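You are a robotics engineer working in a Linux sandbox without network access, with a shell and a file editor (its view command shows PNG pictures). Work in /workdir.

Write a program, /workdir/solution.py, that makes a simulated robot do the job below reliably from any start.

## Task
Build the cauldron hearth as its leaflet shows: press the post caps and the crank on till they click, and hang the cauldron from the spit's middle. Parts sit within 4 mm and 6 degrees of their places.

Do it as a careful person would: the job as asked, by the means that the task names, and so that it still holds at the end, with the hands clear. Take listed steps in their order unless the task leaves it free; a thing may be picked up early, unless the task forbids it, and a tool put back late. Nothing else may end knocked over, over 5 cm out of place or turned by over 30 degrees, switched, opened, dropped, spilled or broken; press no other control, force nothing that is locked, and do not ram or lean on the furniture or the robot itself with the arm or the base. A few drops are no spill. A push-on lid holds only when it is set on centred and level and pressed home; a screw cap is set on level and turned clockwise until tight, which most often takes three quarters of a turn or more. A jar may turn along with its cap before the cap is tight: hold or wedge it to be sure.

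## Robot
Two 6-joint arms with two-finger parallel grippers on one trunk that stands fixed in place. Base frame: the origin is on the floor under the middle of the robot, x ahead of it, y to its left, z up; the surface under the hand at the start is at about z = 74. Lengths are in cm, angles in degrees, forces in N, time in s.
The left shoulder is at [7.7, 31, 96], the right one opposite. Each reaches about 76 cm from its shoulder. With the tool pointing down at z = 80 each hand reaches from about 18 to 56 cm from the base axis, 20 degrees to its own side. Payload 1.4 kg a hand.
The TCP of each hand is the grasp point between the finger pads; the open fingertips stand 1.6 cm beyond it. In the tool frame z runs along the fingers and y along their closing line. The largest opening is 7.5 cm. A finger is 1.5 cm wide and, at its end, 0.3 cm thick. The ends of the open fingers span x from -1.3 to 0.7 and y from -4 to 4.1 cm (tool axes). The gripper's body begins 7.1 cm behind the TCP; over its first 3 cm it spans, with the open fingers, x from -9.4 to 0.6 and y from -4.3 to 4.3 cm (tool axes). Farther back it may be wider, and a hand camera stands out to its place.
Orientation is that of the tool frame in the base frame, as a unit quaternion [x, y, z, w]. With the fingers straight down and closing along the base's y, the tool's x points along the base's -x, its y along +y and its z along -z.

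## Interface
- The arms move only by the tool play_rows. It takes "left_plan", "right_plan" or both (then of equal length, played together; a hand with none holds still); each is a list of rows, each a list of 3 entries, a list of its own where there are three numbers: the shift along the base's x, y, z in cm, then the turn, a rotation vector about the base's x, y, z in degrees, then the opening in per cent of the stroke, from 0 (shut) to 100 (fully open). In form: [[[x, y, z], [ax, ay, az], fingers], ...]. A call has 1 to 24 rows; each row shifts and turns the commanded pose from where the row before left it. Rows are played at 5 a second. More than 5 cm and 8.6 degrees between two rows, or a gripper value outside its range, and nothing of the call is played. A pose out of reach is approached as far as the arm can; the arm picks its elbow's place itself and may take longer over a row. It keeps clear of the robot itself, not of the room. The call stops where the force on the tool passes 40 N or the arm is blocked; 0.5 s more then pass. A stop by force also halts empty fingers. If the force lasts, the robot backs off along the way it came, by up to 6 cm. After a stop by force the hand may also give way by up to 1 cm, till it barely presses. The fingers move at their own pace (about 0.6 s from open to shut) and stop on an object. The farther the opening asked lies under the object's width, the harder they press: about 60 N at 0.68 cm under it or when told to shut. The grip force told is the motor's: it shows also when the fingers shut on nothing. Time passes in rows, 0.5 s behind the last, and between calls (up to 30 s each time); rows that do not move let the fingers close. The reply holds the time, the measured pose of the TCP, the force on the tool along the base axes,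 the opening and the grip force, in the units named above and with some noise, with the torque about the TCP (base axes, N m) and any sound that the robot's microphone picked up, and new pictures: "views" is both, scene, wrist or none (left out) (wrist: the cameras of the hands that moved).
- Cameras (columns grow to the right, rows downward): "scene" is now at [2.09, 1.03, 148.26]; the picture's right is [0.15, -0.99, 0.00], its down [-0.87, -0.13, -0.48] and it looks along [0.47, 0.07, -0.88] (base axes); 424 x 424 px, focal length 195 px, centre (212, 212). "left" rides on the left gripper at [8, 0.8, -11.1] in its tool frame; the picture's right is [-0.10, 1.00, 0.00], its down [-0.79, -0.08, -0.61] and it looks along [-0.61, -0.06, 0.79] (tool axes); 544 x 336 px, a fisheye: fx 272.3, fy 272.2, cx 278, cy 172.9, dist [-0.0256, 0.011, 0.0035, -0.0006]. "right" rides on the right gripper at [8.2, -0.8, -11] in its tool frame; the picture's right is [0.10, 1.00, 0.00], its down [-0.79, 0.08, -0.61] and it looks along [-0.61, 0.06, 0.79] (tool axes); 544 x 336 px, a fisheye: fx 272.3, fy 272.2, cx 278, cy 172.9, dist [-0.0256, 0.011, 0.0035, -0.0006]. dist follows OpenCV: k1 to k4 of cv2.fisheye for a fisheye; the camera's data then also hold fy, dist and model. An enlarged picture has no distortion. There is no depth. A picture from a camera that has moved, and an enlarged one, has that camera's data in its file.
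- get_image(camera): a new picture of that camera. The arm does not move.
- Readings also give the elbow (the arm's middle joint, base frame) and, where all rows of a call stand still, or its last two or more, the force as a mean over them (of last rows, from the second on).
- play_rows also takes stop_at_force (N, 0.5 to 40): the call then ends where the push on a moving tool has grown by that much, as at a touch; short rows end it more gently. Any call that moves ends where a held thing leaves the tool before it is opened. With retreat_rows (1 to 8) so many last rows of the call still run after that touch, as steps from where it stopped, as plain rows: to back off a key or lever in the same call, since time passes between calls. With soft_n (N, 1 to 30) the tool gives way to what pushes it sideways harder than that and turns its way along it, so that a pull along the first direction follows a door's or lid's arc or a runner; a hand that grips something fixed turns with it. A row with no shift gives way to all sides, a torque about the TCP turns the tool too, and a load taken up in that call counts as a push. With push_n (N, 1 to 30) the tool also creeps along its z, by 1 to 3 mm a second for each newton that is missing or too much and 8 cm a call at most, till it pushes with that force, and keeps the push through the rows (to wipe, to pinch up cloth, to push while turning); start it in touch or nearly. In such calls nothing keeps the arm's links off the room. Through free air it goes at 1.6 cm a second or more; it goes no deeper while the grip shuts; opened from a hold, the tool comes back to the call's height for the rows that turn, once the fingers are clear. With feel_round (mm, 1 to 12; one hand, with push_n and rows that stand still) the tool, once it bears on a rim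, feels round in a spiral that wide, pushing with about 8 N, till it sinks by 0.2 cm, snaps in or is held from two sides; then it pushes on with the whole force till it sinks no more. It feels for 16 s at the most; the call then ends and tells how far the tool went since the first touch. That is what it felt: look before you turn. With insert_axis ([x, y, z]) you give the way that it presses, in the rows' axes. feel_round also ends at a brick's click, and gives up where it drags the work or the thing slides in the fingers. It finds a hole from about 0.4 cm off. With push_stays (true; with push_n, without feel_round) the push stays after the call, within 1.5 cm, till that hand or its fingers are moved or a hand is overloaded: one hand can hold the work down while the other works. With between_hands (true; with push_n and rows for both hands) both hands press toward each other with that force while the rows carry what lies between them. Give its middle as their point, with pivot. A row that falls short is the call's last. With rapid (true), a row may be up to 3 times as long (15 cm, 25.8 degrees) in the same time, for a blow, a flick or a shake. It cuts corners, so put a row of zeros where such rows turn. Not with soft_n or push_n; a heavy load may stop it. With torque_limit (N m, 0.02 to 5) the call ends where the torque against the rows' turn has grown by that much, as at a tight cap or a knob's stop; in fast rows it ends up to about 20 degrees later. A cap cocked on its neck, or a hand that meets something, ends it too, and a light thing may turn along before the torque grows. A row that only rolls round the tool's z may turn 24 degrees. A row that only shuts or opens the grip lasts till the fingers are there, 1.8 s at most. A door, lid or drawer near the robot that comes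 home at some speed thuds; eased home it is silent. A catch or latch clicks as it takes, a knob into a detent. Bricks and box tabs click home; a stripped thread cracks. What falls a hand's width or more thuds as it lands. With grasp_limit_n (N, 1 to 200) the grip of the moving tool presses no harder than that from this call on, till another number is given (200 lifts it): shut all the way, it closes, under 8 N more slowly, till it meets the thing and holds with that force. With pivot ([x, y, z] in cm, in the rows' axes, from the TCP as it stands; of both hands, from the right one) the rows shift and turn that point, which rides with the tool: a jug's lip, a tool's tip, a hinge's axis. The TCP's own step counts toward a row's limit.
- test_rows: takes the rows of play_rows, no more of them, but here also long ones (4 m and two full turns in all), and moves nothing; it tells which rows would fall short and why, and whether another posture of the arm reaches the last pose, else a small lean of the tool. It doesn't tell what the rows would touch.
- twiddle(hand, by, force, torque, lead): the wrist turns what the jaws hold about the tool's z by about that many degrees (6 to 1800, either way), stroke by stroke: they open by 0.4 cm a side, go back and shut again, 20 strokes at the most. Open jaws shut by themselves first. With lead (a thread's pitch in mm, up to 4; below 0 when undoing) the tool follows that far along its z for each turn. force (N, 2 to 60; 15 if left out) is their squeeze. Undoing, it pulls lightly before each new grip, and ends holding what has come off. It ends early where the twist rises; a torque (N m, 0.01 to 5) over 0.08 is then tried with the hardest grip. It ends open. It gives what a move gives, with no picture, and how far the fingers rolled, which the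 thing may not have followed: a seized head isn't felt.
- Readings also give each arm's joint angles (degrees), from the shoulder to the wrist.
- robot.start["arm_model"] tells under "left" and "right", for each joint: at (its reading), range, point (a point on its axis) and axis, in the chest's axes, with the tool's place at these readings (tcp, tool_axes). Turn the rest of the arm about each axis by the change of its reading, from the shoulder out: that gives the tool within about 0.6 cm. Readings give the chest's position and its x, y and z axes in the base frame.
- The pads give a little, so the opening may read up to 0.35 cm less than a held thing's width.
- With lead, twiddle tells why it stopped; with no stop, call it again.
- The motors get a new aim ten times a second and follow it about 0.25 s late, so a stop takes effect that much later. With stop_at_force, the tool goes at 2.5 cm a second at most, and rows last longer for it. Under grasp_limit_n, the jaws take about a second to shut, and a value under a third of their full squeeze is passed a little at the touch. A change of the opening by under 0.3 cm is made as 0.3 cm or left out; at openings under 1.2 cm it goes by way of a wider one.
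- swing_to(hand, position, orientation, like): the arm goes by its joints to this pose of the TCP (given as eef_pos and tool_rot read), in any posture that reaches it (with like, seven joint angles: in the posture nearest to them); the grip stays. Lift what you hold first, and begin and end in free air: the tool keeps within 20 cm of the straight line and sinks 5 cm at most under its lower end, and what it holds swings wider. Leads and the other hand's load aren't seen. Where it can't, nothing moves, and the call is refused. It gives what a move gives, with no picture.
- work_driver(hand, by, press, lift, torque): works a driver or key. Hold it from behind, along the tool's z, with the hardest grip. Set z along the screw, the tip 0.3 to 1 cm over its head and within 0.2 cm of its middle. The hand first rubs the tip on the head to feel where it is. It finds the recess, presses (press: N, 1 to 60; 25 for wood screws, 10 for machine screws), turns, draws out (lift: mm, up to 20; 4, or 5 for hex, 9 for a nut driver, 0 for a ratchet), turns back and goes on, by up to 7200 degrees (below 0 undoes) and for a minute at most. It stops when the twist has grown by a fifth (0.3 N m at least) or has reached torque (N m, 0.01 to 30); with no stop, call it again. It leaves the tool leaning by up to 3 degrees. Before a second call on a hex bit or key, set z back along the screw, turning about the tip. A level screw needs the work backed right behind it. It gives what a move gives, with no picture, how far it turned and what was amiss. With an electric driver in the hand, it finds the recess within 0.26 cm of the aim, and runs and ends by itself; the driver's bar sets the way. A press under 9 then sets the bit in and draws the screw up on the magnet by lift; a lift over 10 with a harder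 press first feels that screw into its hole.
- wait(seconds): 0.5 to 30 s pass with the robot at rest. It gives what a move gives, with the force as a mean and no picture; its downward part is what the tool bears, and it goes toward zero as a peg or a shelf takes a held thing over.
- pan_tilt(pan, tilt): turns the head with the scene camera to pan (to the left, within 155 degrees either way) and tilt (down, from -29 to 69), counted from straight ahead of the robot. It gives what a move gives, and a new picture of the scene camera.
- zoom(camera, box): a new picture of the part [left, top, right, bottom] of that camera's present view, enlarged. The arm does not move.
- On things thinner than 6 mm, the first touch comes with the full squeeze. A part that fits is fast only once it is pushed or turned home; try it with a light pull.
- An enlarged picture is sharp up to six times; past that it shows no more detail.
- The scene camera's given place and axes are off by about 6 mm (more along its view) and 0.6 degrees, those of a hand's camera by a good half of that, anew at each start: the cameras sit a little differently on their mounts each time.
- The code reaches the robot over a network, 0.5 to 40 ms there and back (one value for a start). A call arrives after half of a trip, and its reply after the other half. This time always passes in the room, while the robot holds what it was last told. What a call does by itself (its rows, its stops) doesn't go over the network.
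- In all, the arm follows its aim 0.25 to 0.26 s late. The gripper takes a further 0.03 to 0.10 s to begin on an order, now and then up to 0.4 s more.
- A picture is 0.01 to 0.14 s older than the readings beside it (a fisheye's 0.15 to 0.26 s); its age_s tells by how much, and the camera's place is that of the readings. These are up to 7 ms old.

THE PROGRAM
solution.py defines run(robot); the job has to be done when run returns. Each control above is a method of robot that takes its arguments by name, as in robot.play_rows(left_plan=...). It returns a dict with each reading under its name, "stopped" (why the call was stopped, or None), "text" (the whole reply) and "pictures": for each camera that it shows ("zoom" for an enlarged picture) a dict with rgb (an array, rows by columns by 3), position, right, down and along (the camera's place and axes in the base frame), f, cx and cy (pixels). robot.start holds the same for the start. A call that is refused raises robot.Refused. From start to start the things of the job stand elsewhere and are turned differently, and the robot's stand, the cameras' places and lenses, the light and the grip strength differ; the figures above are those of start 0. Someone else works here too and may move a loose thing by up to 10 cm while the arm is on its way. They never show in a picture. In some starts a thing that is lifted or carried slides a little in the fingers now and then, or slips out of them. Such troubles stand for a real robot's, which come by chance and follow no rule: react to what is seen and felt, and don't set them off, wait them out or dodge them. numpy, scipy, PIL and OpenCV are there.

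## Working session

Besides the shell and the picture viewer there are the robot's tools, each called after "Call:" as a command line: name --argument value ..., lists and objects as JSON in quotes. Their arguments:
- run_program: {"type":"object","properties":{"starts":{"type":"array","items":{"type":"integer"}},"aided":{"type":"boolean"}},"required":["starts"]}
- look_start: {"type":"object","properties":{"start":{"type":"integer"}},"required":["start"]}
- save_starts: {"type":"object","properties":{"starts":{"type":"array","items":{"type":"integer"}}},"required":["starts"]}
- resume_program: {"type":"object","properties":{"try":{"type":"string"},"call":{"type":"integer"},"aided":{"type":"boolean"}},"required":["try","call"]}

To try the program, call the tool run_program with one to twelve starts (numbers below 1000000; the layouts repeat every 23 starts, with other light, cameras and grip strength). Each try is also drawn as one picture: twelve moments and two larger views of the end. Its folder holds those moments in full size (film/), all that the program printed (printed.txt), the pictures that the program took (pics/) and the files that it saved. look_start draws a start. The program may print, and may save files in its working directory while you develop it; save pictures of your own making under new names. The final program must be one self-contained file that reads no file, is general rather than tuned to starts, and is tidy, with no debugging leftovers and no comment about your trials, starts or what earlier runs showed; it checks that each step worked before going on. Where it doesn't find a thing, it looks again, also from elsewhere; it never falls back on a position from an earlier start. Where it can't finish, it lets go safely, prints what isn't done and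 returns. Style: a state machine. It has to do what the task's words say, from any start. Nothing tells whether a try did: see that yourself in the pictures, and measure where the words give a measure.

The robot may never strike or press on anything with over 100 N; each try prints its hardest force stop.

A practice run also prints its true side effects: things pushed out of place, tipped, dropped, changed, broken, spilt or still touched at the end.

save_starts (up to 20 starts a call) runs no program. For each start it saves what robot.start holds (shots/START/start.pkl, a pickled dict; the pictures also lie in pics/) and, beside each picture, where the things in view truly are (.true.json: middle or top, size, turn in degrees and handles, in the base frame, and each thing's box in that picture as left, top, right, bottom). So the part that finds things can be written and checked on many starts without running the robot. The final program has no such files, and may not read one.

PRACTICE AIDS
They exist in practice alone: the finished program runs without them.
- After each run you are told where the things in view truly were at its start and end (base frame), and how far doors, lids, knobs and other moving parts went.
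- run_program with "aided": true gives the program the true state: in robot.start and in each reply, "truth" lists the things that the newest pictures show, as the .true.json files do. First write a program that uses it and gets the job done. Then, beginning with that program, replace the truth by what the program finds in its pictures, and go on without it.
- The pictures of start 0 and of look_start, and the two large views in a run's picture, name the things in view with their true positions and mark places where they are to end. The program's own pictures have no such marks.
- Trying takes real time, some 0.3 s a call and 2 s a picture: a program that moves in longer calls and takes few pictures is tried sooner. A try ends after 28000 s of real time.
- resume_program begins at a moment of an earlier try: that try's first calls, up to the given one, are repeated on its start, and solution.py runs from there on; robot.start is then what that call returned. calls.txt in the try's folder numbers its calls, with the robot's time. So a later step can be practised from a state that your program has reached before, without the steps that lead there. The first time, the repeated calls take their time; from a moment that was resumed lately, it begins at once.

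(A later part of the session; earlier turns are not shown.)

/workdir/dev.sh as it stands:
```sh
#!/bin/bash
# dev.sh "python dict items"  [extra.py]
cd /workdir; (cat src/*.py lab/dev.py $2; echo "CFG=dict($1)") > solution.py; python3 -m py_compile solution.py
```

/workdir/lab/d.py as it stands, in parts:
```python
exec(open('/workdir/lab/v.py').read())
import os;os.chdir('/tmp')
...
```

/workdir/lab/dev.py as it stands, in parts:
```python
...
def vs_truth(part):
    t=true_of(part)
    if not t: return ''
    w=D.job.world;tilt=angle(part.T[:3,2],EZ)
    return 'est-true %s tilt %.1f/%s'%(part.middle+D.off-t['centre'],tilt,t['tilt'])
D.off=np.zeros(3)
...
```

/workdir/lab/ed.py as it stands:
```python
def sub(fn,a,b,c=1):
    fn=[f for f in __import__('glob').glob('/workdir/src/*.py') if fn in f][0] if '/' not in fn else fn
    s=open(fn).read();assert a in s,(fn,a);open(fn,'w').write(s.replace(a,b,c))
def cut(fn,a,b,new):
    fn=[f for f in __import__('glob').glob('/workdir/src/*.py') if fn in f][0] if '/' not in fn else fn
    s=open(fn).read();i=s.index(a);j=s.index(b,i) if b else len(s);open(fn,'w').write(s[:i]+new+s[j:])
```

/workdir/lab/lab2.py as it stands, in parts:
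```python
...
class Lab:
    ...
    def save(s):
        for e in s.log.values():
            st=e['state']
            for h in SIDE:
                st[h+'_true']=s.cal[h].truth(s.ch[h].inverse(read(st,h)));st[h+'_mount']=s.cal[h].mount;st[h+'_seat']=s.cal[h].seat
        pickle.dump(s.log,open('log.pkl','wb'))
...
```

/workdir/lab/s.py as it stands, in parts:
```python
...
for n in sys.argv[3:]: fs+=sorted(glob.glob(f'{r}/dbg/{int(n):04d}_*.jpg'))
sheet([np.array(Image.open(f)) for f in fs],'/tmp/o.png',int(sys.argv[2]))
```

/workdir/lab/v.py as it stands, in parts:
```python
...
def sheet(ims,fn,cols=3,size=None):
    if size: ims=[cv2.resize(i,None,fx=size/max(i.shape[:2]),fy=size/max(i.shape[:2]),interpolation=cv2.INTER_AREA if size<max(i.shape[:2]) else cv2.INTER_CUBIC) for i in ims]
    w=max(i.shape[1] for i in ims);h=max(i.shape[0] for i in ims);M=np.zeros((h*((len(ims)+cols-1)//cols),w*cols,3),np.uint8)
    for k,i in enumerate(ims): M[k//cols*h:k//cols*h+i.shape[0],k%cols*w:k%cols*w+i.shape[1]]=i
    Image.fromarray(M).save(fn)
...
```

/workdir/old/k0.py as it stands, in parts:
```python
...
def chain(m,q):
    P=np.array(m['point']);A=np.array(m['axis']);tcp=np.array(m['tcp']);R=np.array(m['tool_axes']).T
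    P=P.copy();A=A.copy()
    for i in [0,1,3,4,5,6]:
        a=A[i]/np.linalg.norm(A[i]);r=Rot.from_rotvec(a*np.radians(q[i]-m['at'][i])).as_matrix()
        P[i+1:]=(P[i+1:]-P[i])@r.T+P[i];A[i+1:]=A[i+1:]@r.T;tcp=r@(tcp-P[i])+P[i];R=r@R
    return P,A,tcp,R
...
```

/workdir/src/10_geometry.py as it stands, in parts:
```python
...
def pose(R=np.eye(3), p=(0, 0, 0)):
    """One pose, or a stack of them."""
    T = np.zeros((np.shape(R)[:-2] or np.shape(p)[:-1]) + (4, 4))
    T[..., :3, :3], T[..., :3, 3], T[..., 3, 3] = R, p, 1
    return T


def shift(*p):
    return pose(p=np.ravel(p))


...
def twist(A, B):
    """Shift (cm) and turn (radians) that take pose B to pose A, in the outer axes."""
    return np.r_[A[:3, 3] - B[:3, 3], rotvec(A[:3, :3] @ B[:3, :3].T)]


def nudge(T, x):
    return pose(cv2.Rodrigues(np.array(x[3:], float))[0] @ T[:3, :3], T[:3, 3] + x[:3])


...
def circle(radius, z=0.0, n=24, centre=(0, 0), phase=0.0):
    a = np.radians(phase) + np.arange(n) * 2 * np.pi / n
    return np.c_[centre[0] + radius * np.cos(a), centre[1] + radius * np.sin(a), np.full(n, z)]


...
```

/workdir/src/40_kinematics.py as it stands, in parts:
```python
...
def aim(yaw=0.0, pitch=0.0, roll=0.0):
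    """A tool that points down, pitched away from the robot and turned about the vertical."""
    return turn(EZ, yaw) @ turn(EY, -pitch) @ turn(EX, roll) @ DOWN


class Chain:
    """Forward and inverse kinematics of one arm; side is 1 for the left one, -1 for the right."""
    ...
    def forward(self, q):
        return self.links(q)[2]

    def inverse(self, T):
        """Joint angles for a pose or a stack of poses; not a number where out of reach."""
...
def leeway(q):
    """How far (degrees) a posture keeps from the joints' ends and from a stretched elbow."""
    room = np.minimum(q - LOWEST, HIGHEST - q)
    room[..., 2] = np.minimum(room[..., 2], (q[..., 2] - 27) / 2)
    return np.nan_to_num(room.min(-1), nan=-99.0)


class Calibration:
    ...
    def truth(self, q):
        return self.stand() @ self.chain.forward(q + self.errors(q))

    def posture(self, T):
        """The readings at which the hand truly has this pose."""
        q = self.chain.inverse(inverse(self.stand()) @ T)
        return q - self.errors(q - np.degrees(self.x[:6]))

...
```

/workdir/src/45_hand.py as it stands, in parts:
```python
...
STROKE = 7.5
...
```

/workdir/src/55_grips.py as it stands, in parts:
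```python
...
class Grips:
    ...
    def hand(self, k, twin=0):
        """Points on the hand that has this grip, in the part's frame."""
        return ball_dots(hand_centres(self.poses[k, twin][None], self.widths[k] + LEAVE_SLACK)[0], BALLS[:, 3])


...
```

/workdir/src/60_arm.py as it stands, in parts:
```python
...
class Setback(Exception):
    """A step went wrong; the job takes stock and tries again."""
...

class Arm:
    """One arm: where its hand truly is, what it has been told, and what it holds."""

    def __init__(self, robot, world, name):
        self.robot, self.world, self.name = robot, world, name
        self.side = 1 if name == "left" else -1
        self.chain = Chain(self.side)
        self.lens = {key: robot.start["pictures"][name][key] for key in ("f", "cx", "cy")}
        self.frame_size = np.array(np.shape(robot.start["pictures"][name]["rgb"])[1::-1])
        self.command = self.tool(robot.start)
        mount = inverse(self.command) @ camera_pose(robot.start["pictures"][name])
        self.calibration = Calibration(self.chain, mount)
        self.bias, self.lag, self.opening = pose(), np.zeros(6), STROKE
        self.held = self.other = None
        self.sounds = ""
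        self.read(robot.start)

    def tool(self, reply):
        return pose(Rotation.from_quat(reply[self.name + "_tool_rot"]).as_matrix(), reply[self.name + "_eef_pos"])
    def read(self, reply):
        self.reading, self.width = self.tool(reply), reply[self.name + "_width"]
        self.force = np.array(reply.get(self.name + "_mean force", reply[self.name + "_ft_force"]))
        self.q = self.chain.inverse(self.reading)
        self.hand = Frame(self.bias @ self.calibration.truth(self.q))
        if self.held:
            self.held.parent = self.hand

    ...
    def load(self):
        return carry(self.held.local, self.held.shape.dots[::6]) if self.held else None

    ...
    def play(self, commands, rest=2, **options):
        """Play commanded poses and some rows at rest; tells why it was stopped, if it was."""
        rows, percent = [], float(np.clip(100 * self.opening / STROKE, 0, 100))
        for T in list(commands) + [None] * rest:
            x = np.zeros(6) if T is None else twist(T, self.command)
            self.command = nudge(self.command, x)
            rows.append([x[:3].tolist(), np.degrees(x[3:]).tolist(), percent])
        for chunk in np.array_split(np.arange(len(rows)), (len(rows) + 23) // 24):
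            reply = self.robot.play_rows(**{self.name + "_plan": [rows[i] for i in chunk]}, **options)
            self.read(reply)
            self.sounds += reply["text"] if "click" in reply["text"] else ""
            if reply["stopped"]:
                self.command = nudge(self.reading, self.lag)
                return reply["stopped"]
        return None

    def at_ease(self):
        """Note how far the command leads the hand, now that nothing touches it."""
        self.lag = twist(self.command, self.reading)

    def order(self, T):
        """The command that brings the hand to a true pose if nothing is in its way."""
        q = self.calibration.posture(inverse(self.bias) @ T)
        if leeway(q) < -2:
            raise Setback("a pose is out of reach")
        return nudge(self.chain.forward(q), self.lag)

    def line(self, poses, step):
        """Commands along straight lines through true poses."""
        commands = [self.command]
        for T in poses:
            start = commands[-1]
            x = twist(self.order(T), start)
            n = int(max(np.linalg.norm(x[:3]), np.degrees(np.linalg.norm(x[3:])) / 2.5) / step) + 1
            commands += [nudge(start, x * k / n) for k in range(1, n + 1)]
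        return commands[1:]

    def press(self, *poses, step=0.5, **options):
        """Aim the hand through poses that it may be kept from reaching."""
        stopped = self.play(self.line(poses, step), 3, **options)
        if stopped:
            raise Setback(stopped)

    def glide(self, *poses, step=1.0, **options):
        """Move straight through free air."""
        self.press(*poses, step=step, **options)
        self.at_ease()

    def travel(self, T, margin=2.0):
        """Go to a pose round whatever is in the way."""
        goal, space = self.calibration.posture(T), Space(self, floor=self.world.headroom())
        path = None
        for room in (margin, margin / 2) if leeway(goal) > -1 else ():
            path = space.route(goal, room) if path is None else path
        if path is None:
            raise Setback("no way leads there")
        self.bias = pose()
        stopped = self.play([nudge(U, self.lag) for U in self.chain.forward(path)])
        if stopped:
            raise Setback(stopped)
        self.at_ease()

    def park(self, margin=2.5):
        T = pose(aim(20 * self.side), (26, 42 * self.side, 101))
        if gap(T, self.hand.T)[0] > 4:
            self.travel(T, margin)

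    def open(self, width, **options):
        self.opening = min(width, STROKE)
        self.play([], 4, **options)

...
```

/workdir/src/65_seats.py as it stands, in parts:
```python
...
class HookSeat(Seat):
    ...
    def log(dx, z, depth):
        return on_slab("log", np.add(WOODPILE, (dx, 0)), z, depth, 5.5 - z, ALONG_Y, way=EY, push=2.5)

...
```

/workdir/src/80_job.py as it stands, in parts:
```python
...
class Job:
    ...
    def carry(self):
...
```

```bash
cd /workdir && awk '$1>=296 && $1<=346 || $1>=400' runs/017_start3/full.txt | cut -c1-140 | sed 's/  */ /g; s/est-true/e/'
```

```text
296 - carry 4s
298 see toadstool [0.88 0.96] hand [ 0.05 -0.03 0.06] part [-0. -0. 0.02] [-0.1 0.2 -0.2] e [0.05 0.1 0.04] tilt 0.4/0
299 at [0.22 0.16 3.06] [-0.1 0. 0. ] F [0.3 0.1 0.4] w 2.51
301 see toadstool [0.89 0.92] hand [ 0.01 -0.04 -0.01] part [ 0. 0. -0.] [-0.1 0. -0.1] e [0.01 0.04 0.06] tilt 0.2/0
302 at [-0.13 -0.08 1.94] [-0. -0. 0.] F [ 0.8 0.1 -0. ] w 2.51
304 see toadstool [0.92 0.94] hand [ 0.02 0.09 -0.05] part [ 0.01 -0. -0.01] [-0. 0. -0.1] e [-0.02 0.11 -0.01] tilt 0.1/0
305 at [-0.08 -0.02 1.92] [-0.1 -0.1 0. ] F [-0.8 -1.3 -0.4] w 2.51
307 see toadstool [0.91 0.94] hand [-0.03 0.03 -0.01] part [-0. 0. -0.] [-0. 0. -0.] e [-0.02 0.12 0. ] tilt 0.2/0
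308 at [-0.01 0.05 2.04] [-0.2 -0.1 0. ] F [-0.1 0. -0.1] w 2.51
309 at [0.07 0.13 2.05] [ 0.2 0. -0. ] F [0.2 0.1 0.3] w 2.51
311 see toadstool [0.9 0.95] hand [-0.12 0.1 0.02] part [-0. 0. 0.] [-0. -0.1 0. ] e [0.04 0.13 0.08] tilt 0.3/1
312 at [ 0.08 -0.08 1.65] [ 0.2 -0.1 -0. ] F [-0.8 -1.4 0.2] w 2.51
313 at [ 0.1 -0.02 1.59] [ 0.3 -0. -0. ] F [0.2 0. 0.4] w 2.51
314 at [ 0.09 -0.02 1.54] [ 0.3 -0. -0. ] F [-0.3 -0.3 0.3] w 2.51
315 see toadstool [0.93 0.82] hand [ 0.15 -0.13 0.03] part [ 0.03 0.01 -0.06] [-0.2 1. 0.1] e [ 0.13 0.43 -0.2 ] tilt 0.8/1
316 at [0.17 0.15 1.45] [ 0.6 -0.3 -0. ] F [-1. -0.7 -0.3] w 2.51
317 at [0.18 0.13 1.44] [ 0.6 -0.3 -0. ] F [-0.3 -0.1 -0.1] w 2.51
318 see toadstool [0.93 0.84] hand [-0.14 0.13 -0. ] part [ 0.01 -0.01 -0.07] [-0. -0.6 -0.1] e [ 0.08 0.28 -0.11] tilt 1.3/2
319 at [0.27 0.46 1.51] [ 1. -0.1 -0. ] F [0.9 1.3 1. ] w 2.51
320 at [0.27 0.46 1.51] [ 1. -0.1 -0. ] F [0.6 0.6 0.9] w 2.51
322 see toadstool [0.89 0.94] hand [ 0. -0. -0.02] part [ 0.08 -0.01 -0.19] [ 0.1 -0.6 -0. ] e [0.06 0.16 0.01] tilt 1.5/2
323 at [0.38 0.25 1.62] [ 0.5 -0.5 -0. ] F [1. 1.8 1.1] w 2.51
324 at [0.37 0.25 1.62] [ 0.5 -0.5 -0. ] F [0.5 0.9 1.1] w 2.51
326 see toadstool [0.91 0.95] hand [ 0.09 -0.06 -0.01] part [ 0.01 0. -0.03] [ 0. -0.2 0.1] e [0.02 0.15 0.03] tilt 0.8/1
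327 at [0.18 0.3 1.61] [ 1. -0.1 -0. ] F [-0.9 -0.9 0.2] w 2.51
328 at [0.18 0.3 1.61] [ 1. -0.1 -0. ] F [-0.2 -0.4 -0.1] w 2.51
330 see toadstool [0.9 0.95] hand [-0.02 0.01 0.02] part [ 0. 0. -0.] [-0. 0. -0.] e [0.05 0.18 0.03] tilt 1.0/1
331 at [0.1 0.04 1.64] [ 0.7 -0.1 -0. ] F [-1.2 -1.2 0.1] w 2.51
332 at [0.11 0.04 1.64] [ 0.7 -0.1 -0. ] F [-0.4 -0.8 -0.1] w 2.51
334 see toadstool [0.9 0.94] hand [ 0.04 -0.04 0.01] part [-0. 0. -0.] [-0. -0.2 0.1] e [0.04 0.17 0.05] tilt 0.9/1
335 at [ 0.07 -0.01 1.47] [ 0.5 -0.1 -0. ] F [-0.5 -0.6 -0.2] w 2.51
336 at [ 0.06 -0.01 1.43] [ 0.5 -0.1 -0. ] F [-0.6 -0.4 0. ] w 2.51
337 at [0.08 0.01 1.4 ] [ 0.5 -0.1 -0. ] F [-0.2 -0.4 0.6] w 2.51
338 see toadstool [0.93 0.96] hand [-0.07 0.07 -0.04] part [ 0. 0. -0.] [ 0. 0.1 -0.1] e [-0.01 0.17 0.07] tilt 0.5/1
339 at [-0.03 0.08 1.02] [ 0.3 0.4 -0. ] F [ 1.5 1.5 -0. ] w 2.51
339 - insert 55s
340 at [0.05 0.1 0.85] [ 0.5 0.1 -0. ] F [-0.1 -0.4 0.2] w 2.51
341 at [0.04 0.1 0.71] [ 0.5 0.1 -0. ] F [ 0.1 -0.2 0.6] w 2.51
342 at [0.05 0.08 0.58] [ 0.5 0.1 -0. ] F [-0.4 -0.5 0.3] w 2.51
343 at [0.01 0.09 0.48] [ 0.5 0. -0. ] F [-0.3 -0.8 0.3] w 2.51
344 at [0.07 0.04 0.3 ] [ 0.5 0.1 -0. ] F [-0.1 -0. 0.4] w 2.51
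345 at [0.03 0.05 0.11] [ 0.5 0.1 -0. ] F [-0.5 -0.6 0.6] w 2.51
345 - push 4s
346 at [0.08 0.01 0.13] [ 0.5 0.1 -0. ] F [-0. -0.1 -0.2] w 2.51
400 - pick 14s
401 see post [0. 0.95] hand [0. 0. 0.] part [ 0.03 -0.02 0.03] [ 0.1 0.5 -0.1] e [ 0.35 0.05 -0.1 ] tilt 3.8/3
403 - carry 5s
405 see post [0.8 0.9] hand [-0.04 0.08 0.01] part [ 0.04 0.01 -0.24] [-0.6 -0.5 -0.6] e [ 0.01 -0.13 -0.03] tilt 0.9/1
406 at [-0.12 -0.03 2.97] [-0.2 0.2 -0.1] F [0.1 0.4 0.3] w 1.92
408 see post [0.81 0.91] hand [ 0.02 -0.08 0.04] part [-0.01 0. 0. ] [ 0.1 -0.1 0.1] e [ 0.04 -0.2 0.01] tilt 0.2/0
409 at [-0. -0.09 2.09] [-0. 0.2 -0.2] F [-0.4 -0.1 -0.1] w 1.92
411 see post [0.82 0.92] hand [-0. -0.02 -0.02] part [0.01 0. 0. ] [-0. -0. -0.] e [ 0.04 -0.21 -0.05] tilt 0.1/0
412 at [ 0.04 -0.06 2.06] [-0.1 0.1 -0. ] F [ 0.8 0.1 -0.3] w 1.92
414 see post [0.82 0.92] hand [-0.02 -0.04 -0.01] part [ 0. -0. 0.01] [-0. 0. -0.] e [ 0.05 -0.21 -0.05] tilt 0.1/0
415 at [-0.15 -0.04 1.79] [-0.1 0.2 -0.2] F [ 1.9 0.4 -0.4] w 1.92
416 at [ 0.05 -0.06 1.64] [-0.1 -0.4 0.1] F [0.9 0.4 0. ] w 1.92
417 at [ 0.06 -0.04 1.63] [-0.1 -0.4 0.1] F [-0.6 -0.2 -0.2] w 1.92
419 see post [0.83 0.91] hand [-0.02 -0.06 0. ] part [0. 0. 0.] [0. 0.1 0.1] e [ 0.01 -0.2 0.03] tilt 0.4/0
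420 at [ 0.25 -0.08 1.65] [-0.1 -0.8 0.2] F [-1.6 -0.3 -0.3] w 1.92
421 at [ 0.26 -0.08 1.65] [-0.1 -0.8 0.2] F [-1.1 -0.1 -0.1] w 1.92
423 see post [0.82 0.89] hand [0.05 0.04 0.01] part [ 0. 0.01 -0.04] [ 0.1 -0.3 0.1] e [ 0.02 -0.15 -0.01] tilt 1.0/1
424 at [ 0.15 -0.02 1.74] [-0.1 -0.8 0. ] F [-1.4 -0.4 -0. ] w 1.92
425 at [ 0.11 -0. 1.74] [-0.2 -0.7 0.1] F [-0.6 -0.2 -0.6] w 1.92
427 see post [0.83 0.9 ] hand [-0.01 -0.01 -0.02] part [ 0. 0. -0.01] [-0.1 -0.1 0. ] e [ 0.03 -0.18 0.03] tilt 0.7/1
428 at [0.23 0.03 1.72] [-0.2 -0.4 0.1] F [ 1.1 0.4 -0.1] w 1.92
429 at [0.24 0.04 1.72] [-0.2 -0.5 0.2] F [ 0.5 0.2 -0.2] w 1.92
431 see post [0.85 0.9 ] hand [ 0.01 0.09 -0.01] part [ 0. 0. -0.] [ 0.1 -0. 0.1] e [-0.01 -0.15 0.02] tilt 0.5/0
432 at [ 0.27 -0.07 1.58] [-0.4 -0.2 0.3] F [1.7 0.5 0.5] w 1.92
433 at [ 0.27 -0.06 1.57] [-0.4 -0.2 0.3] F [1. 0.5 1.5] w 1.92
435 see post [0.82 0.89] hand [-0.02 -0.01 0.01] part [-0.01 0.01 -0.02] [ 0. -0. 0.] e [ 0.04 -0.11 -0.01] tilt 0.5/0
436 at [ 0.42 -0.15 1.63] [-0.1 -0.5 0. ] F [ 0.9 -0.2 0.4] w 1.92
437 at [ 0.42 -0.15 1.63] [-0.1 -0.5 0. ] F [ 1. -0.2 0.5] w 1.92
439 see post [0.82 0.91] hand [-0.02 -0.2 -0.03] part [ 0.01 0.01 -0. ] [-0.3 -0. -0.2] e [ 0.04 -0.12 -0.01] tilt 0.6/1
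440 at [ 0.15 -0.11 1.61] [-0.1 -0.6 0.4] F [-1.2 -0.2 -0.2] w 1.92
441 at [ 0.15 -0.11 1.61] [-0.1 -0.6 0.4] F [-0.7 -0.3 0.2] w 1.92
443 see post [0.83 0.88] hand [0.03 0.07 0.03] part [0.01 0. 0. ] [0.1 0.2 0.1] e [ 0.01 -0.15 0.04] tilt 0.7/1
444 at [ 0.22 -0.09 1.73] [-0.1 -0.7 0. ] F [-0.8 -0.3 -0.4] w 1.92
445 at [ 0.22 -0.11 1.74] [-0.1 -0.7 0. ] F [-0.2 -0.1 -0.4] w 1.92
447 see post [0.82 0.9 ] hand [0.03 0.07 0. ] part [ 0. -0. 0.] [0. 0.1 0. ] e [ 0.06 -0.15 0.04] tilt 0.8/1
448 at [0.18 0.03 1.68] [-0.1 -0.6 0.2] F [ 1.1 0.3 -0.1] w 1.92
449 at [0.18 0.01 1.68] [-0. -0.6 0.1] F [-0.1 0. 0. ] w 1.92
451 see post [0.81 0.89] hand [-0.02 0.08 -0.01] part [-0. 0. -0.01] [0.1 0.2 0.1] e [ 0.01 -0.23 -0.02] tilt 0.5/0
452 at [0.45 0.01 1.57] [-0. -0.9 0.1] F [1.4 0.3 1. ] w 1.92
453 at [ 0.44 -0.01 1.57] [-0.1 -0.8 0.1] F [0.7 0. 1.2] w 1.92
455 see post [0.82 0.88] hand [ 0. -0.07 -0. ] part [-0.01 0. -0. ] [-0. -0.1 -0. ] e [ 0.05 -0.18 -0.02] tilt 0.9/1
456 at [ 0.4 -0.11 1.59] [-0.2 -0.9 0.1] F [1.6 0.4 0.8] w 1.92
456 - recover 0s
456 end 488s
```

```bash
cd /workdir && cat > /tmp/a.py <<'E'
exec(open('/workdir/lab/v.py').read())
import matplotlib;matplotlib.use('Agg');import matplotlib.pyplot as plt
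L=pickle.load(open('/workdir/runs/017_start3/log.pkl','rb'))
C={'left':Chain(1),'right':Chain(-1)}
R=[];last={}
for n,a,st,q,cmd,F,M,w in L:
    qc=C[a].inverse(cmd)
    if a in last: R.append((n,a=='left',st in('insert','push','release'),*q,*(qc-q),*(q-last[a][0]),*(qc-last[a][1]),*F,*M,*(qc-last[a][0])))
    last[a]=(q,qc)
R=np.array(R,float);np.save('/tmp/R.npy',R)
fig,ax=plt.subplots(2,6,figsize=(18,7))
for j in range(6):
  for k in (0,1):
    m=(R[:,1]==1-k)&(np.abs(R[:,29])<1.2)
    ax[k,j].scatter(np.arcsinh(R[m,15+j]*5),R[m,9+j],c=R[m,2],s=9,cmap='coolwarm');ax[k,j].set_title(f'{"LR"[k]} J{j+1} lag vs asinh(5 dq)');ax[k,j].grid();ax[k,j].set_ylim(-1,1)
plt.tight_layout();plt.savefig('/tmp/o.png',dpi=85)
E
python3 /tmp/a.py
```

```text
Traceback (most recent call last):
  File "/tmp/a.py", line 2, in <module>
    import matplotlib;matplotlib.use('Agg');import matplotlib.pyplot as plt
    ^^^^^^^^^^^^^^^^^
ModuleNotFoundError: No module named 'matplotlib'
```

```bash
cd /workdir && cat >> lab/v.py <<'E'
def plot(x,y,c=None,title='',xl=None,yl=None,size=(260,260),line=False):
    x,y=np.asarray(x,float),np.asarray(y,float);W,H=size;im=np.full((H,W,3),255,np.uint8)
    xl=xl or (x.min()-1e-9,x.max()+1e-9);yl=yl or (y.min()-1e-9,y.max()+1e-9)
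    X=lambda x:25+(x-xl[0])/(xl[1]-xl[0])*(W-30);Y=lambda y:H-15-(y-yl[0])/(yl[1]-yl[0])*(H-30)
    def ticks(a,b):
        s=10**np.floor(np.log10((b-a)/2));s*=[k for k in(.5,1,2,5) if (b-a)/s/k<8][0];return np.arange(np.ceil(a/s)*s,b,s)
    for t in ticks(*xl): cv2.line(im,(int(X(t)),15),(int(X(t)),H-15),(215,)*3);cv2.putText(im,'%g'%round(t,4),(int(X(t))-8,H-3),0,.33,(0,0,0))
    for t in ticks(*yl): cv2.line(im,(25,int(Y(t))),(W-5,int(Y(t))),(215,)*3);cv2.putText(im,'%g'%round(t,4),(0,int(Y(t))+3),0,.33,(0,0,0))
    P=[(0,0,255),(255,0,0),(0,150,0),(255,150,0),(150,0,150),(0,170,170),(0,0,0)];c=np.zeros(len(x),int) if c is None else np.asarray(c,int)
    for i,(a,b) in enumerate(zip(x,y)):
        if np.isfinite(a+b):
            cv2.circle(im,(int(X(a)),int(Y(b))),2,P[c[i]%7],-1)
            if line and i and c[i]==c[i-1]: cv2.line(im,(int(X(x[i-1])),int(Y(y[i-1]))),(int(X(a)),int(Y(b))),P[c[i]%7])
    cv2.putText(im,title,(30,11),0,.4,(0,0,0));return im
E
cat > /tmp/a.py <<'E'
exec(open('/workdir/lab/v.py').read())
R=[]
for run in ('016_start3','017_start3'):
  L=pickle.load(open(f'/workdir/runs/{run}/log.pkl','rb'))
  C={'left':Chain(1),'right':Chain(-1)};last={}
  for n,a,st,q,cmd,F,M,w in L:
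    qc=C[a].inverse(cmd)
    if a in last: R.append((n,a=='left',st in('insert','push','release'),*q,*(qc-q),*(q-last[a][0]),*(qc-last[a][1]),*F,*M,*(qc-last[a][0])))
    last[a]=(q,qc)
R=np.array(R,float);np.save('/tmp/R.npy',R);ims=[]
for k in (0,1):
  for j in range(6):
    m=(R[:,1]==1-k)&(np.abs(R[:,29])<1.2)
    ims.append(plot(np.arcsinh(R[m,15+j]*5),R[m,9+j],R[m,2],f'{"LR"[k]} J{j+1} lag vs asinh(5 dq)',(-7,7),(-.8,.8),(260,330)))
sheet(ims,'/tmp/o.png',6)
E
python3 /tmp/a.py
```

```text
(no output)
```

View /tmp/o.png

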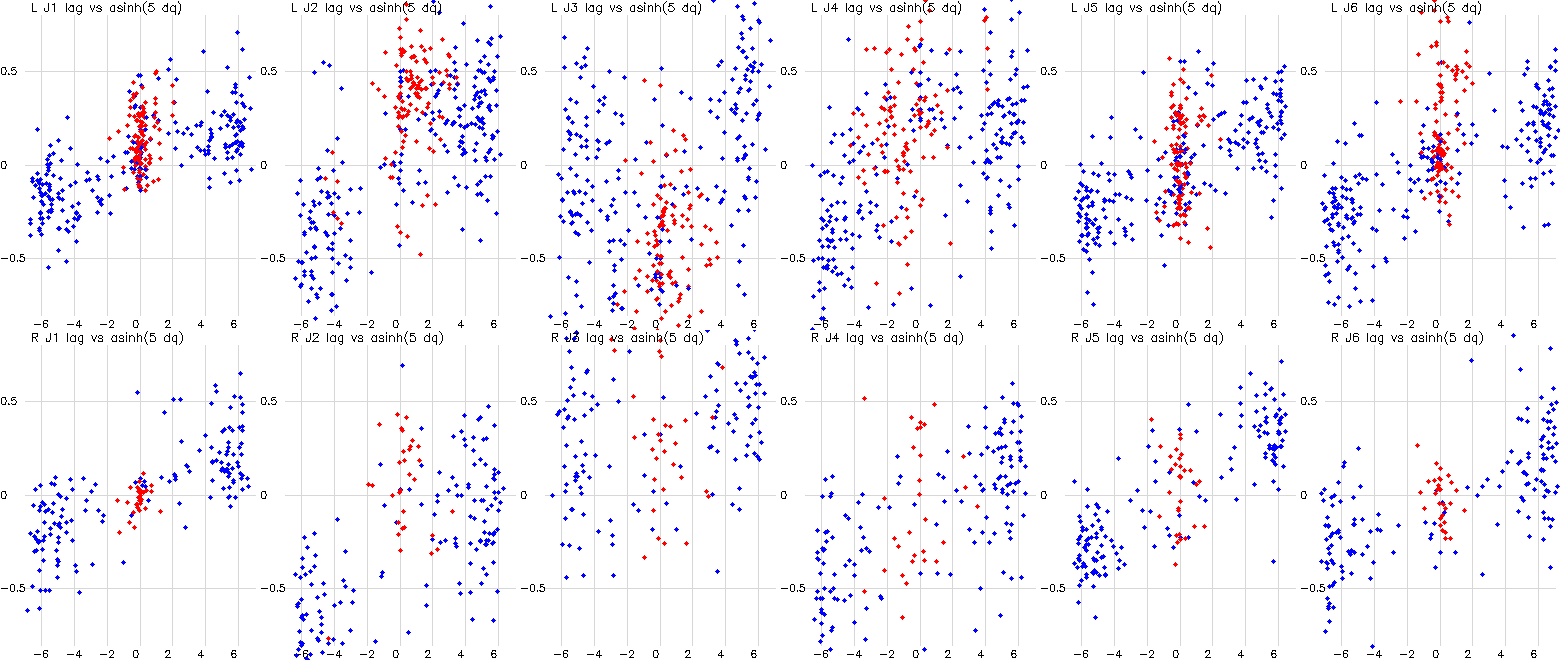

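```bash
cd /workdir && python3 - <<'E'
exec(open('lab/ed.py').read())
sub('60_arm','''

class Arm:''','''
# How far (degrees) each joint trails its command by friction.
DRAG = np.array([0.18, 0.35, 0.2, 0.27, 0.29, 0.25])


class Arm:''')
sub('60_arm',"self.bias, self.lag, self.opening = pose(), np.zeros(6), STROKE","self.bias, self.opening = pose(), STROKE\n        self.sag, self.heading = np.zeros((2, 6))")
sub('60_arm',"        self.read(robot.start)\n","        self.read(robot.start)\n        self.goal = self.before = self.q\n")
sub('60_arm',"self.command = nudge(self.reading, self.lag)\n","self.command, self.goal = self.chain.forward(self.q + self.sag), self.q\n")
cut('60_arm','    def at_ease','    def press','''    def at_ease(self):
        """Learn each joint's sag from how it has followed its command, now that nothing touches the hand."""
        lag = self.chain.inverse(self.command) - self.q
        self.sag = np.where(np.abs(self.q - self.before) > 0.04, lag - self.heading * DRAG,
                            np.clip(self.sag, lag - DRAG, lag + DRAG))
        self.goal = self.before = self.q

    def order(self, q):
        """The command that takes the joints on to a posture, against their friction, if nothing is in the way."""
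        if leeway(q) < -2:
            raise Setback("a pose is out of reach")
        self.heading = np.clip(self.heading + (q - self.goal) / 0.03, -1, 1)
        self.goal = q
        return self.chain.forward(q + self.sag + self.heading * DRAG)

    def line(self, poses, step):
        """Commands along straight lines through true poses."""
        commands = []
        for T in poses:
            start = self.bias @ self.calibration.truth(self.goal)
            x = twist(T, start)
            n = int(max(np.linalg.norm(x[:3]), np.degrees(np.linalg.norm(x[3:])) / 2.5) / step) + 1
            way = np.array([nudge(start, x * k / n) for k in range(1, n + 1)])
            commands += map(self.order, self.calibration.posture(inverse(self.bias) @ way))
        return commands

''')
sub('60_arm',"self.play([nudge(U, self.lag) for U in self.chain.forward(path)])","self.play([self.order(q) for q in path])")
E
cat > lab/x1.py <<'E'
def prep(job,state):
    rng=np.random.default_rng(1);out=[]
    for arm in job.arms:
        arm.other.park()
        for base in [pose(aim(-30*arm.side,20),(42,8*arm.side,90)),pose(aim(-60*arm.side,35,10),(46,0,92))]:
            arm.travel(base)
            for k in range(6):
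                T=nudge(base,rng.normal(0,(1,1,.5,.03,.03,.03)));tip=lambda T:carry(T,(0,0,3));E=[]
                for h in (1.5,.8,.8,.8,.8,.8,.5,.3,.1):
                    U=shift(0,0,h)@T;q0=arm.q;arm.glide(U);E.append(np.r_[tip(arm.hand.T)-tip(U),arm.calibration.posture(U)-q0,arm.q-q0])
                out.append(E)
    out=np.array(out);np.save('out.npy',out);print(np.sqrt((out[...,:3]**2).mean(0)).T.round(3));return lambda:None
E
./dev.sh "v=1,prep=prep" lab/x1.py
```

```text
(no output)
```

Call:
run_program --starts '[3]'

```text
start 3: the program ran to its end; ended at 317 s after 222 calls; force stops 0; side effects: none; picture: runs/018_start3/film.png
truly, at the start (base frame, cm): flame light middle [54.4, 20.9, 76.8], turned -25.0 degrees; fire ring middle [29.8, 44.9, 75.6], turned 95.0 degrees; forked post middle [51.1, 42.0, 83.0], turned -90.0 degrees; forked post middle [51.1, 36.2, 83.0], turned 0.0 degrees; spit bar middle [39.8, -18.0, 76.5], turned -90.0 degrees; big spit gear middle [50.3, -11.9, 77.4], turned 180.0 degrees; little spit gear middle [50.3, -6.4, 76.6], turned 180.0 degrees; hook cauldron middle [29.7, 29.2, 79.9], turned -87.0 degrees; fire log middle [29.5, 21.5, 75.6], turned 178.0 degrees; fire log middle [29.5, 12.0, 75.6], turned 178.0 degrees; fire log middle [29.5, 2.5, 75.6], turned 178.0 degrees; little pumpkin middle [30.4, -9.9, 77.2], turned -91.0 degrees; little toadstool middle [39.1, -14.2, 77.4], turned 7.0 degrees; post cap middle [54.6, 49.5, 75.1], turned 95.0 degrees; post cap middle [54.7, 37.6, 76.0], turned 114.0 degrees; spit crank middle [42.2, -9.0, 75.7], turned 0.0 degrees
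truly, at the end (base frame, cm): flame light middle [54.4, 20.9, 76.8], turned -25.0 degrees; fire ring middle [29.8, 44.9, 75.6], turned 95.0 degrees; forked post middle [51.1, 42.0, 83.0], turned -90.0 degrees; forked post middle [51.1, 36.2, 83.0], turned 0.0 degrees; spit bar middle [39.8, -18.0, 76.5], turned -90.0 degrees; big spit gear middle [50.3, -11.9, 77.4], turned 180.0 degrees; little spit gear middle [50.3, -6.4, 76.6], turned 180.0 degrees; hook cauldron middle [29.7, 29.2, 79.9], turned -87.0 degrees; fire log middle [29.5, 21.5, 75.6], turned 178.0 degrees; fire log middle [29.5, 12.0, 75.6], turned 178.0 degrees; fire log middle [29.5, 2.5, 75.6], turned 178.0 degrees; little pumpkin middle [30.4, -9.9, 77.2], turned -91.0 degrees; little toadstool middle [39.1, -14.2, 77.4], turned 7.0 degrees; post cap middle [54.6, 49.5, 75.1], turned 95.0 degrees; post cap middle [54.7, 37.6, 76.0], turned 114.0 degrees; spit crank middle [42.2, -9.0, 75.7], turned 0.0 degrees
[[0.09 0.08 0.1  0.11 0.11 0.12 0.06 0.07 0.08]
 [0.08 0.07 0.1  0.09 0.09 0.09 0.1  0.1  0.1 ]
 [0.15 0.12 0.12 0.13 0.1  0.09 0.1  0.12 0.14]]
222 end 77s
```

```bash
cd /workdir && cat > /tmp/a.py <<'E'
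exec(open('/workdir/lab/v.py').read())
o=np.load('/workdir/runs/018_start3/out.npy');ims=[]
for j in range(6):
    m=o[:,2:6];ims.append(plot(m[...,3+j].ravel(),m[...,9+j].ravel(),np.repeat(np.arange(24)//12,4),f'J{j+1} moved vs wanted',(-.6,.6),(-.8,.8),(260,300)))
L=pickle.load(open('/workdir/runs/018_start3/log.pkl','rb'));C=Chain(1)
A=np.array([np.r_[q,C.inverse(c)] for n,a,st,q,c,F,M,w in L if a=='left'][4:58])
for j in range(6): ims.append(plot(A[:,j],A[:,6+j]-A[:,j],np.arange(54)//9,f'J{j+1} lag vs q',size=(260,300),line=True))
sheet(ims,'/tmp/o.png',6)
E
python3 /tmp/a.py
```

```text
(no output)
```

View /tmp/o.png

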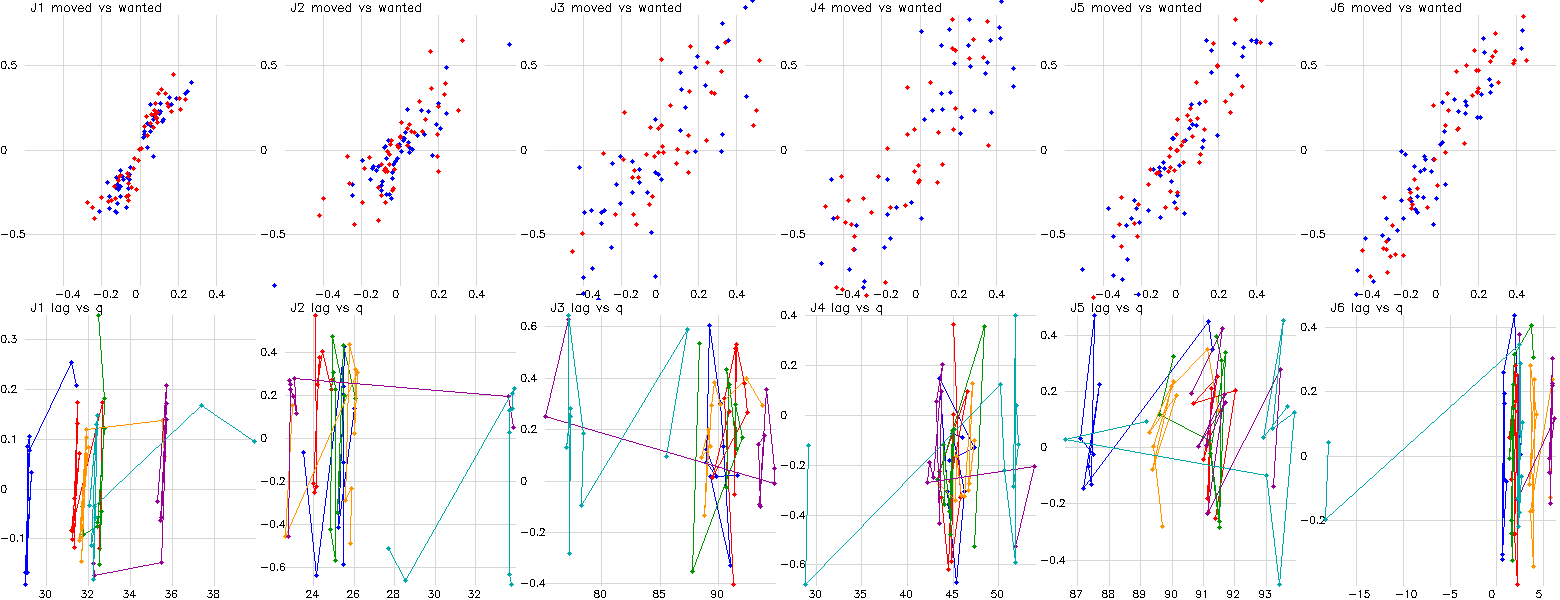

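```bash
cd /workdir && cat > lab/x1.py <<'E'
def prep(job,state):
    out=[]
    arm=job.arms[0];arm.other.park()
    arm.travel(pose(aim(-30,20),(42,8,90)));q0=arm.q
    tri=lambda a,s:np.r_[np.arange(0,a,s),np.arange(a,-a,-s),np.arange(-a,0,s)]
    for k,seq in enumerate([np.zeros(8),tri(1.0,.08),tri(.4,.08),tri(1.0,.25),tri(.2,.05)]):
        for d in seq:
            arm.play([arm.chain.forward(q0+d)],2);out.append(np.r_[k,d,arm.q-q0,arm.force])
    np.save('out.npy',out);return lambda:None
E
./dev.sh "v=1,prep=prep" lab/x1.py
```

```text
(no output)
```

Call:
run_program --starts '[3]'

```text
start 3: the program ran to its end; ended at 132 s after 113 calls; force stops 0; side effects: none; picture: runs/019_start3/film.png
truly, at the start (base frame, cm): flame light middle [54.4, 20.9, 76.8], turned -25.0 degrees; fire ring middle [29.8, 44.9, 75.6], turned 95.0 degrees; forked post middle [51.1, 42.0, 83.0], turned -90.0 degrees; forked post middle [51.1, 36.2, 83.0], turned 0.0 degrees; spit bar middle [39.8, -18.0, 76.5], turned -90.0 degrees; big spit gear middle [50.3, -11.9, 77.4], turned 180.0 degrees; little spit gear middle [50.3, -6.4, 76.6], turned 180.0 degrees; hook cauldron middle [29.7, 29.2, 79.9], turned -87.0 degrees; fire log middle [29.5, 21.5, 75.6], turned 178.0 degrees; fire log middle [29.5, 12.0, 75.6], turned 178.0 degrees; fire log middle [29.5, 2.5, 75.6], turned 178.0 degrees; little pumpkin middle [30.4, -9.9, 77.2], turned -91.0 degrees; little toadstool middle [39.1, -14.2, 77.4], turned 7.0 degrees; post cap middle [54.6, 49.5, 75.1], turned 95.0 degrees; post cap middle [54.7, 37.6, 76.0], turned 114.0 degrees; spit crank middle [42.2, -9.0, 75.7], turned 0.0 degrees
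truly, at the end (base frame, cm): flame light middle [54.4, 20.9, 76.8], turned -25.0 degrees; fire ring middle [29.8, 44.9, 75.6], turned 95.0 degrees; forked post middle [51.1, 42.0, 83.0], turned -90.0 degrees; forked post middle [51.1, 36.2, 83.0], turned 0.0 degrees; spit bar middle [39.8, -18.0, 76.5], turned -90.0 degrees; big spit gear middle [50.3, -11.9, 77.4], turned 180.0 degrees; little spit gear middle [50.3, -6.4, 76.6], turned 180.0 degrees; hook cauldron middle [29.7, 29.2, 79.9], turned -87.0 degrees; fire log middle [29.5, 21.5, 75.6], turned 178.0 degrees; fire log middle [29.5, 12.0, 75.6], turned 178.0 degrees; fire log middle [29.5, 2.5, 75.6], turned 178.0 degrees; little pumpkin middle [30.4, -9.9, 77.2], turned -91.0 degrees; little toadstool middle [39.1, -14.2, 77.4], turned 7.0 degrees; post cap middle [54.6, 49.5, 75.1], turned 95.0 degrees; spit crank middle [42.2, -9.0, 75.7], turned 0.0 degrees; hearth slab middle [43.3, 12.0, 77.2], turned -90.0 degrees
113 end 27s
```

```bash
cd /workdir && cat > /tmp/a.py <<'E'
exec(open('/workdir/lab/v.py').read())
o=np.load('/workdir/runs/019_start3/out.npy')
sheet([plot(o[:,1],o[:,2+j],o[:,0],f'J{j+1} q vs cmd',(-1.1,1.1),(-1.2,1.2),(500,400),True) for j in range(6)],'/tmp/o.png',3)
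E
python3 /tmp/a.py
```

```text
(no output)
```

View /tmp/o.png

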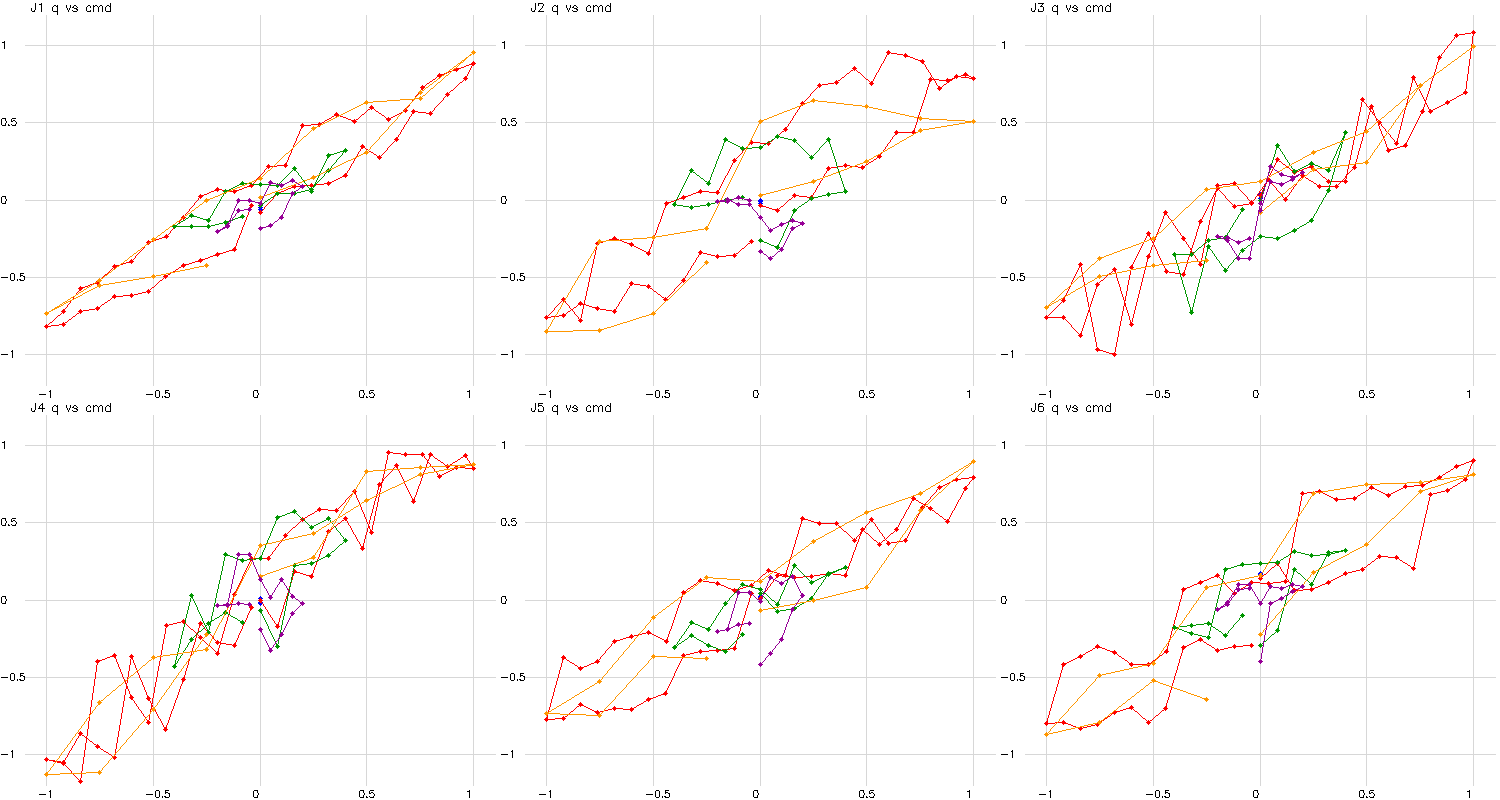

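```bash
cd /workdir && cat > /tmp/a.py <<'E'
exec(open('/workdir/lab/v.py').read())
L=pickle.load(open('/workdir/runs/019_start3/log.pkl','rb'));C=Chain(1)
L=[l for l in L if l[1]=='left'][-111:];T0=L[0][4]
X=np.array([np.r_[twist(l[4],T0),twist(C.forward(l[3]),T0)] for l in L]);X[:,3:6]*=57.3;X[:,9:]*=57.3
n=np.arange(len(X));m=slice(6,62)
sheet([plot(np.r_[n[m],n[m]],np.r_[X[m,j]*0,X[m,6+j]-X[m,j]],np.repeat([0,1],56),'xyzXYZ'[j]+' meas-cmd, step %.3f'%(X[12,j]-X[11,j]),size=(760,220),line=True) for j in range(6)],'/tmp/o.png',2)
E
python3 /tmp/a.py; sed -n 14,16p runs/019_start3/calls.txt | cut -c1-400
```

```text
14 21.2 s play_rows
15 22.3 s play_rows
16 23.4 s play_rows
```

View /tmp/o.png

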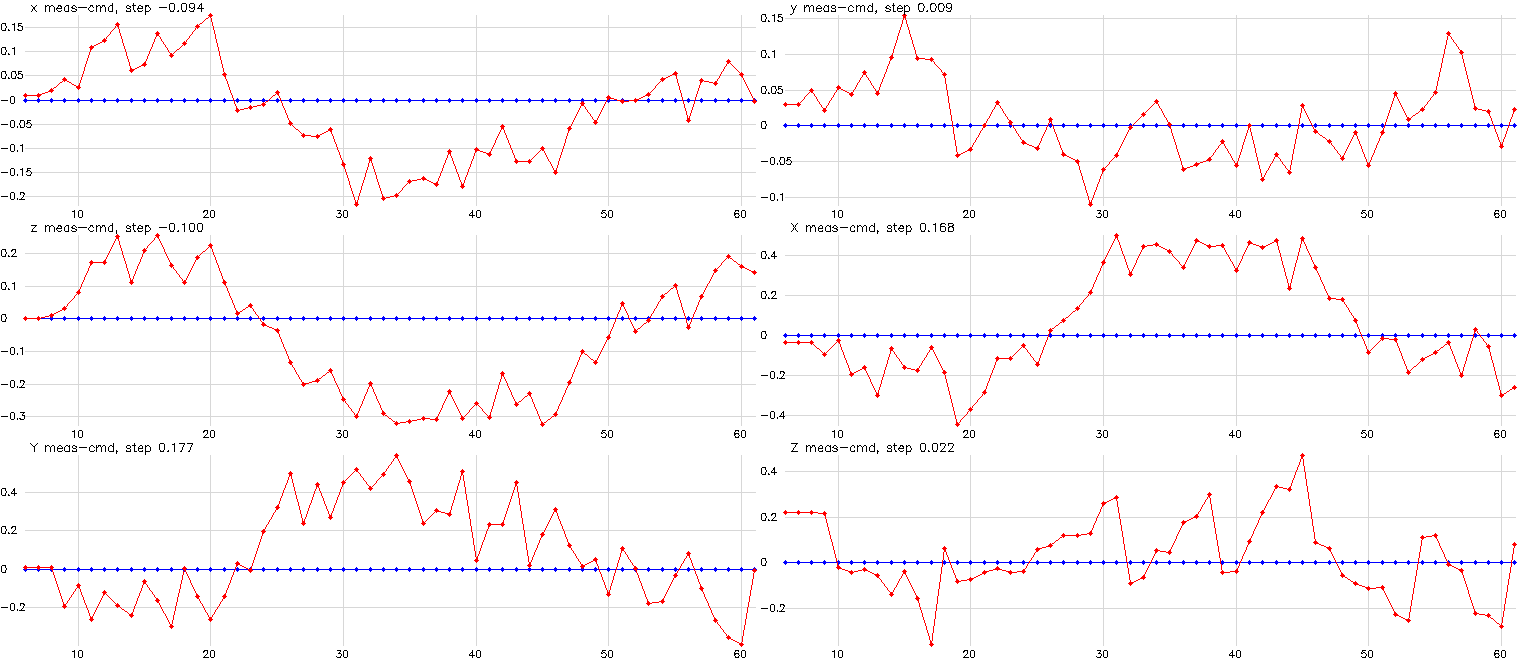

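```bash
cd /workdir && python3 - <<'E'
exec(open('lab/ed.py').read())
sub('60_arm','DRAG = np.array([0.18, 0.35, 0.2, 0.27, 0.29, 0.25])','DRAG = np.array([0.12, 0.3, 0.06, 0.08, 0.14, 0.12])\nSOFT, GAIN = 0.1, 0.7')
cut('60_arm','        lag = self.chain.inverse(self.command) - self.q','    def order','''        self.sag += GAIN * (self.goal - self.q)
        self.goal = self.q

''')
sub('60_arm','/ 0.03, -1, 1)','/ SOFT, -1, 1)')
sub('60_arm','self.goal = self.before = self.q\n','self.goal = self.q\n')
E
cat > lab/x1.py <<'E'
def prep(job,state):
    global SOFT,GAIN,DRAG
    D0=DRAG
    for SOFT,GAIN,k in ((.1,.7,1),(.25,.7,1),(.1,1,0),(.25,.4,1.2),(.05,.5,.7)):
      rng=np.random.default_rng(1);out=[];DRAG=D0*k
      for arm in job.arms:
        arm.other.park()
        for base in [pose(aim(-30*arm.side,20),(42,8*arm.side,90)),pose(aim(-60*arm.side,35,10),(46,0,92))]:
            arm.travel(base)
            for k in range(4):
                T=nudge(base,rng.normal(0,(1,1,.5,.03,.03,.03)));tip=lambda T:carry(T,(0,0,3));E=[]
                for h in (2,1.2,1.2,1.2,1.2,.7,.2):
                    U=shift(0,0,h)@T;q0=arm.q;arm.glide(U);E.append(np.r_[tip(arm.hand.T)-tip(U),arm.calibration.posture(U)-q0,arm.q-q0])
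                out.append(E)
      out=np.array(out);e=np.linalg.norm(out[...,:2],axis=2);print(SOFT,GAIN,DRAG[0],np.sqrt((e**2).mean(0)).round(3),np.sqrt((out[...,2]**2).mean(0)).round(2),e[:,1:5].min(1).mean().round(3))
    return lambda:None
E
./dev.sh "v=1,prep=prep" lab/x1.py
```

```text
(no output)
```

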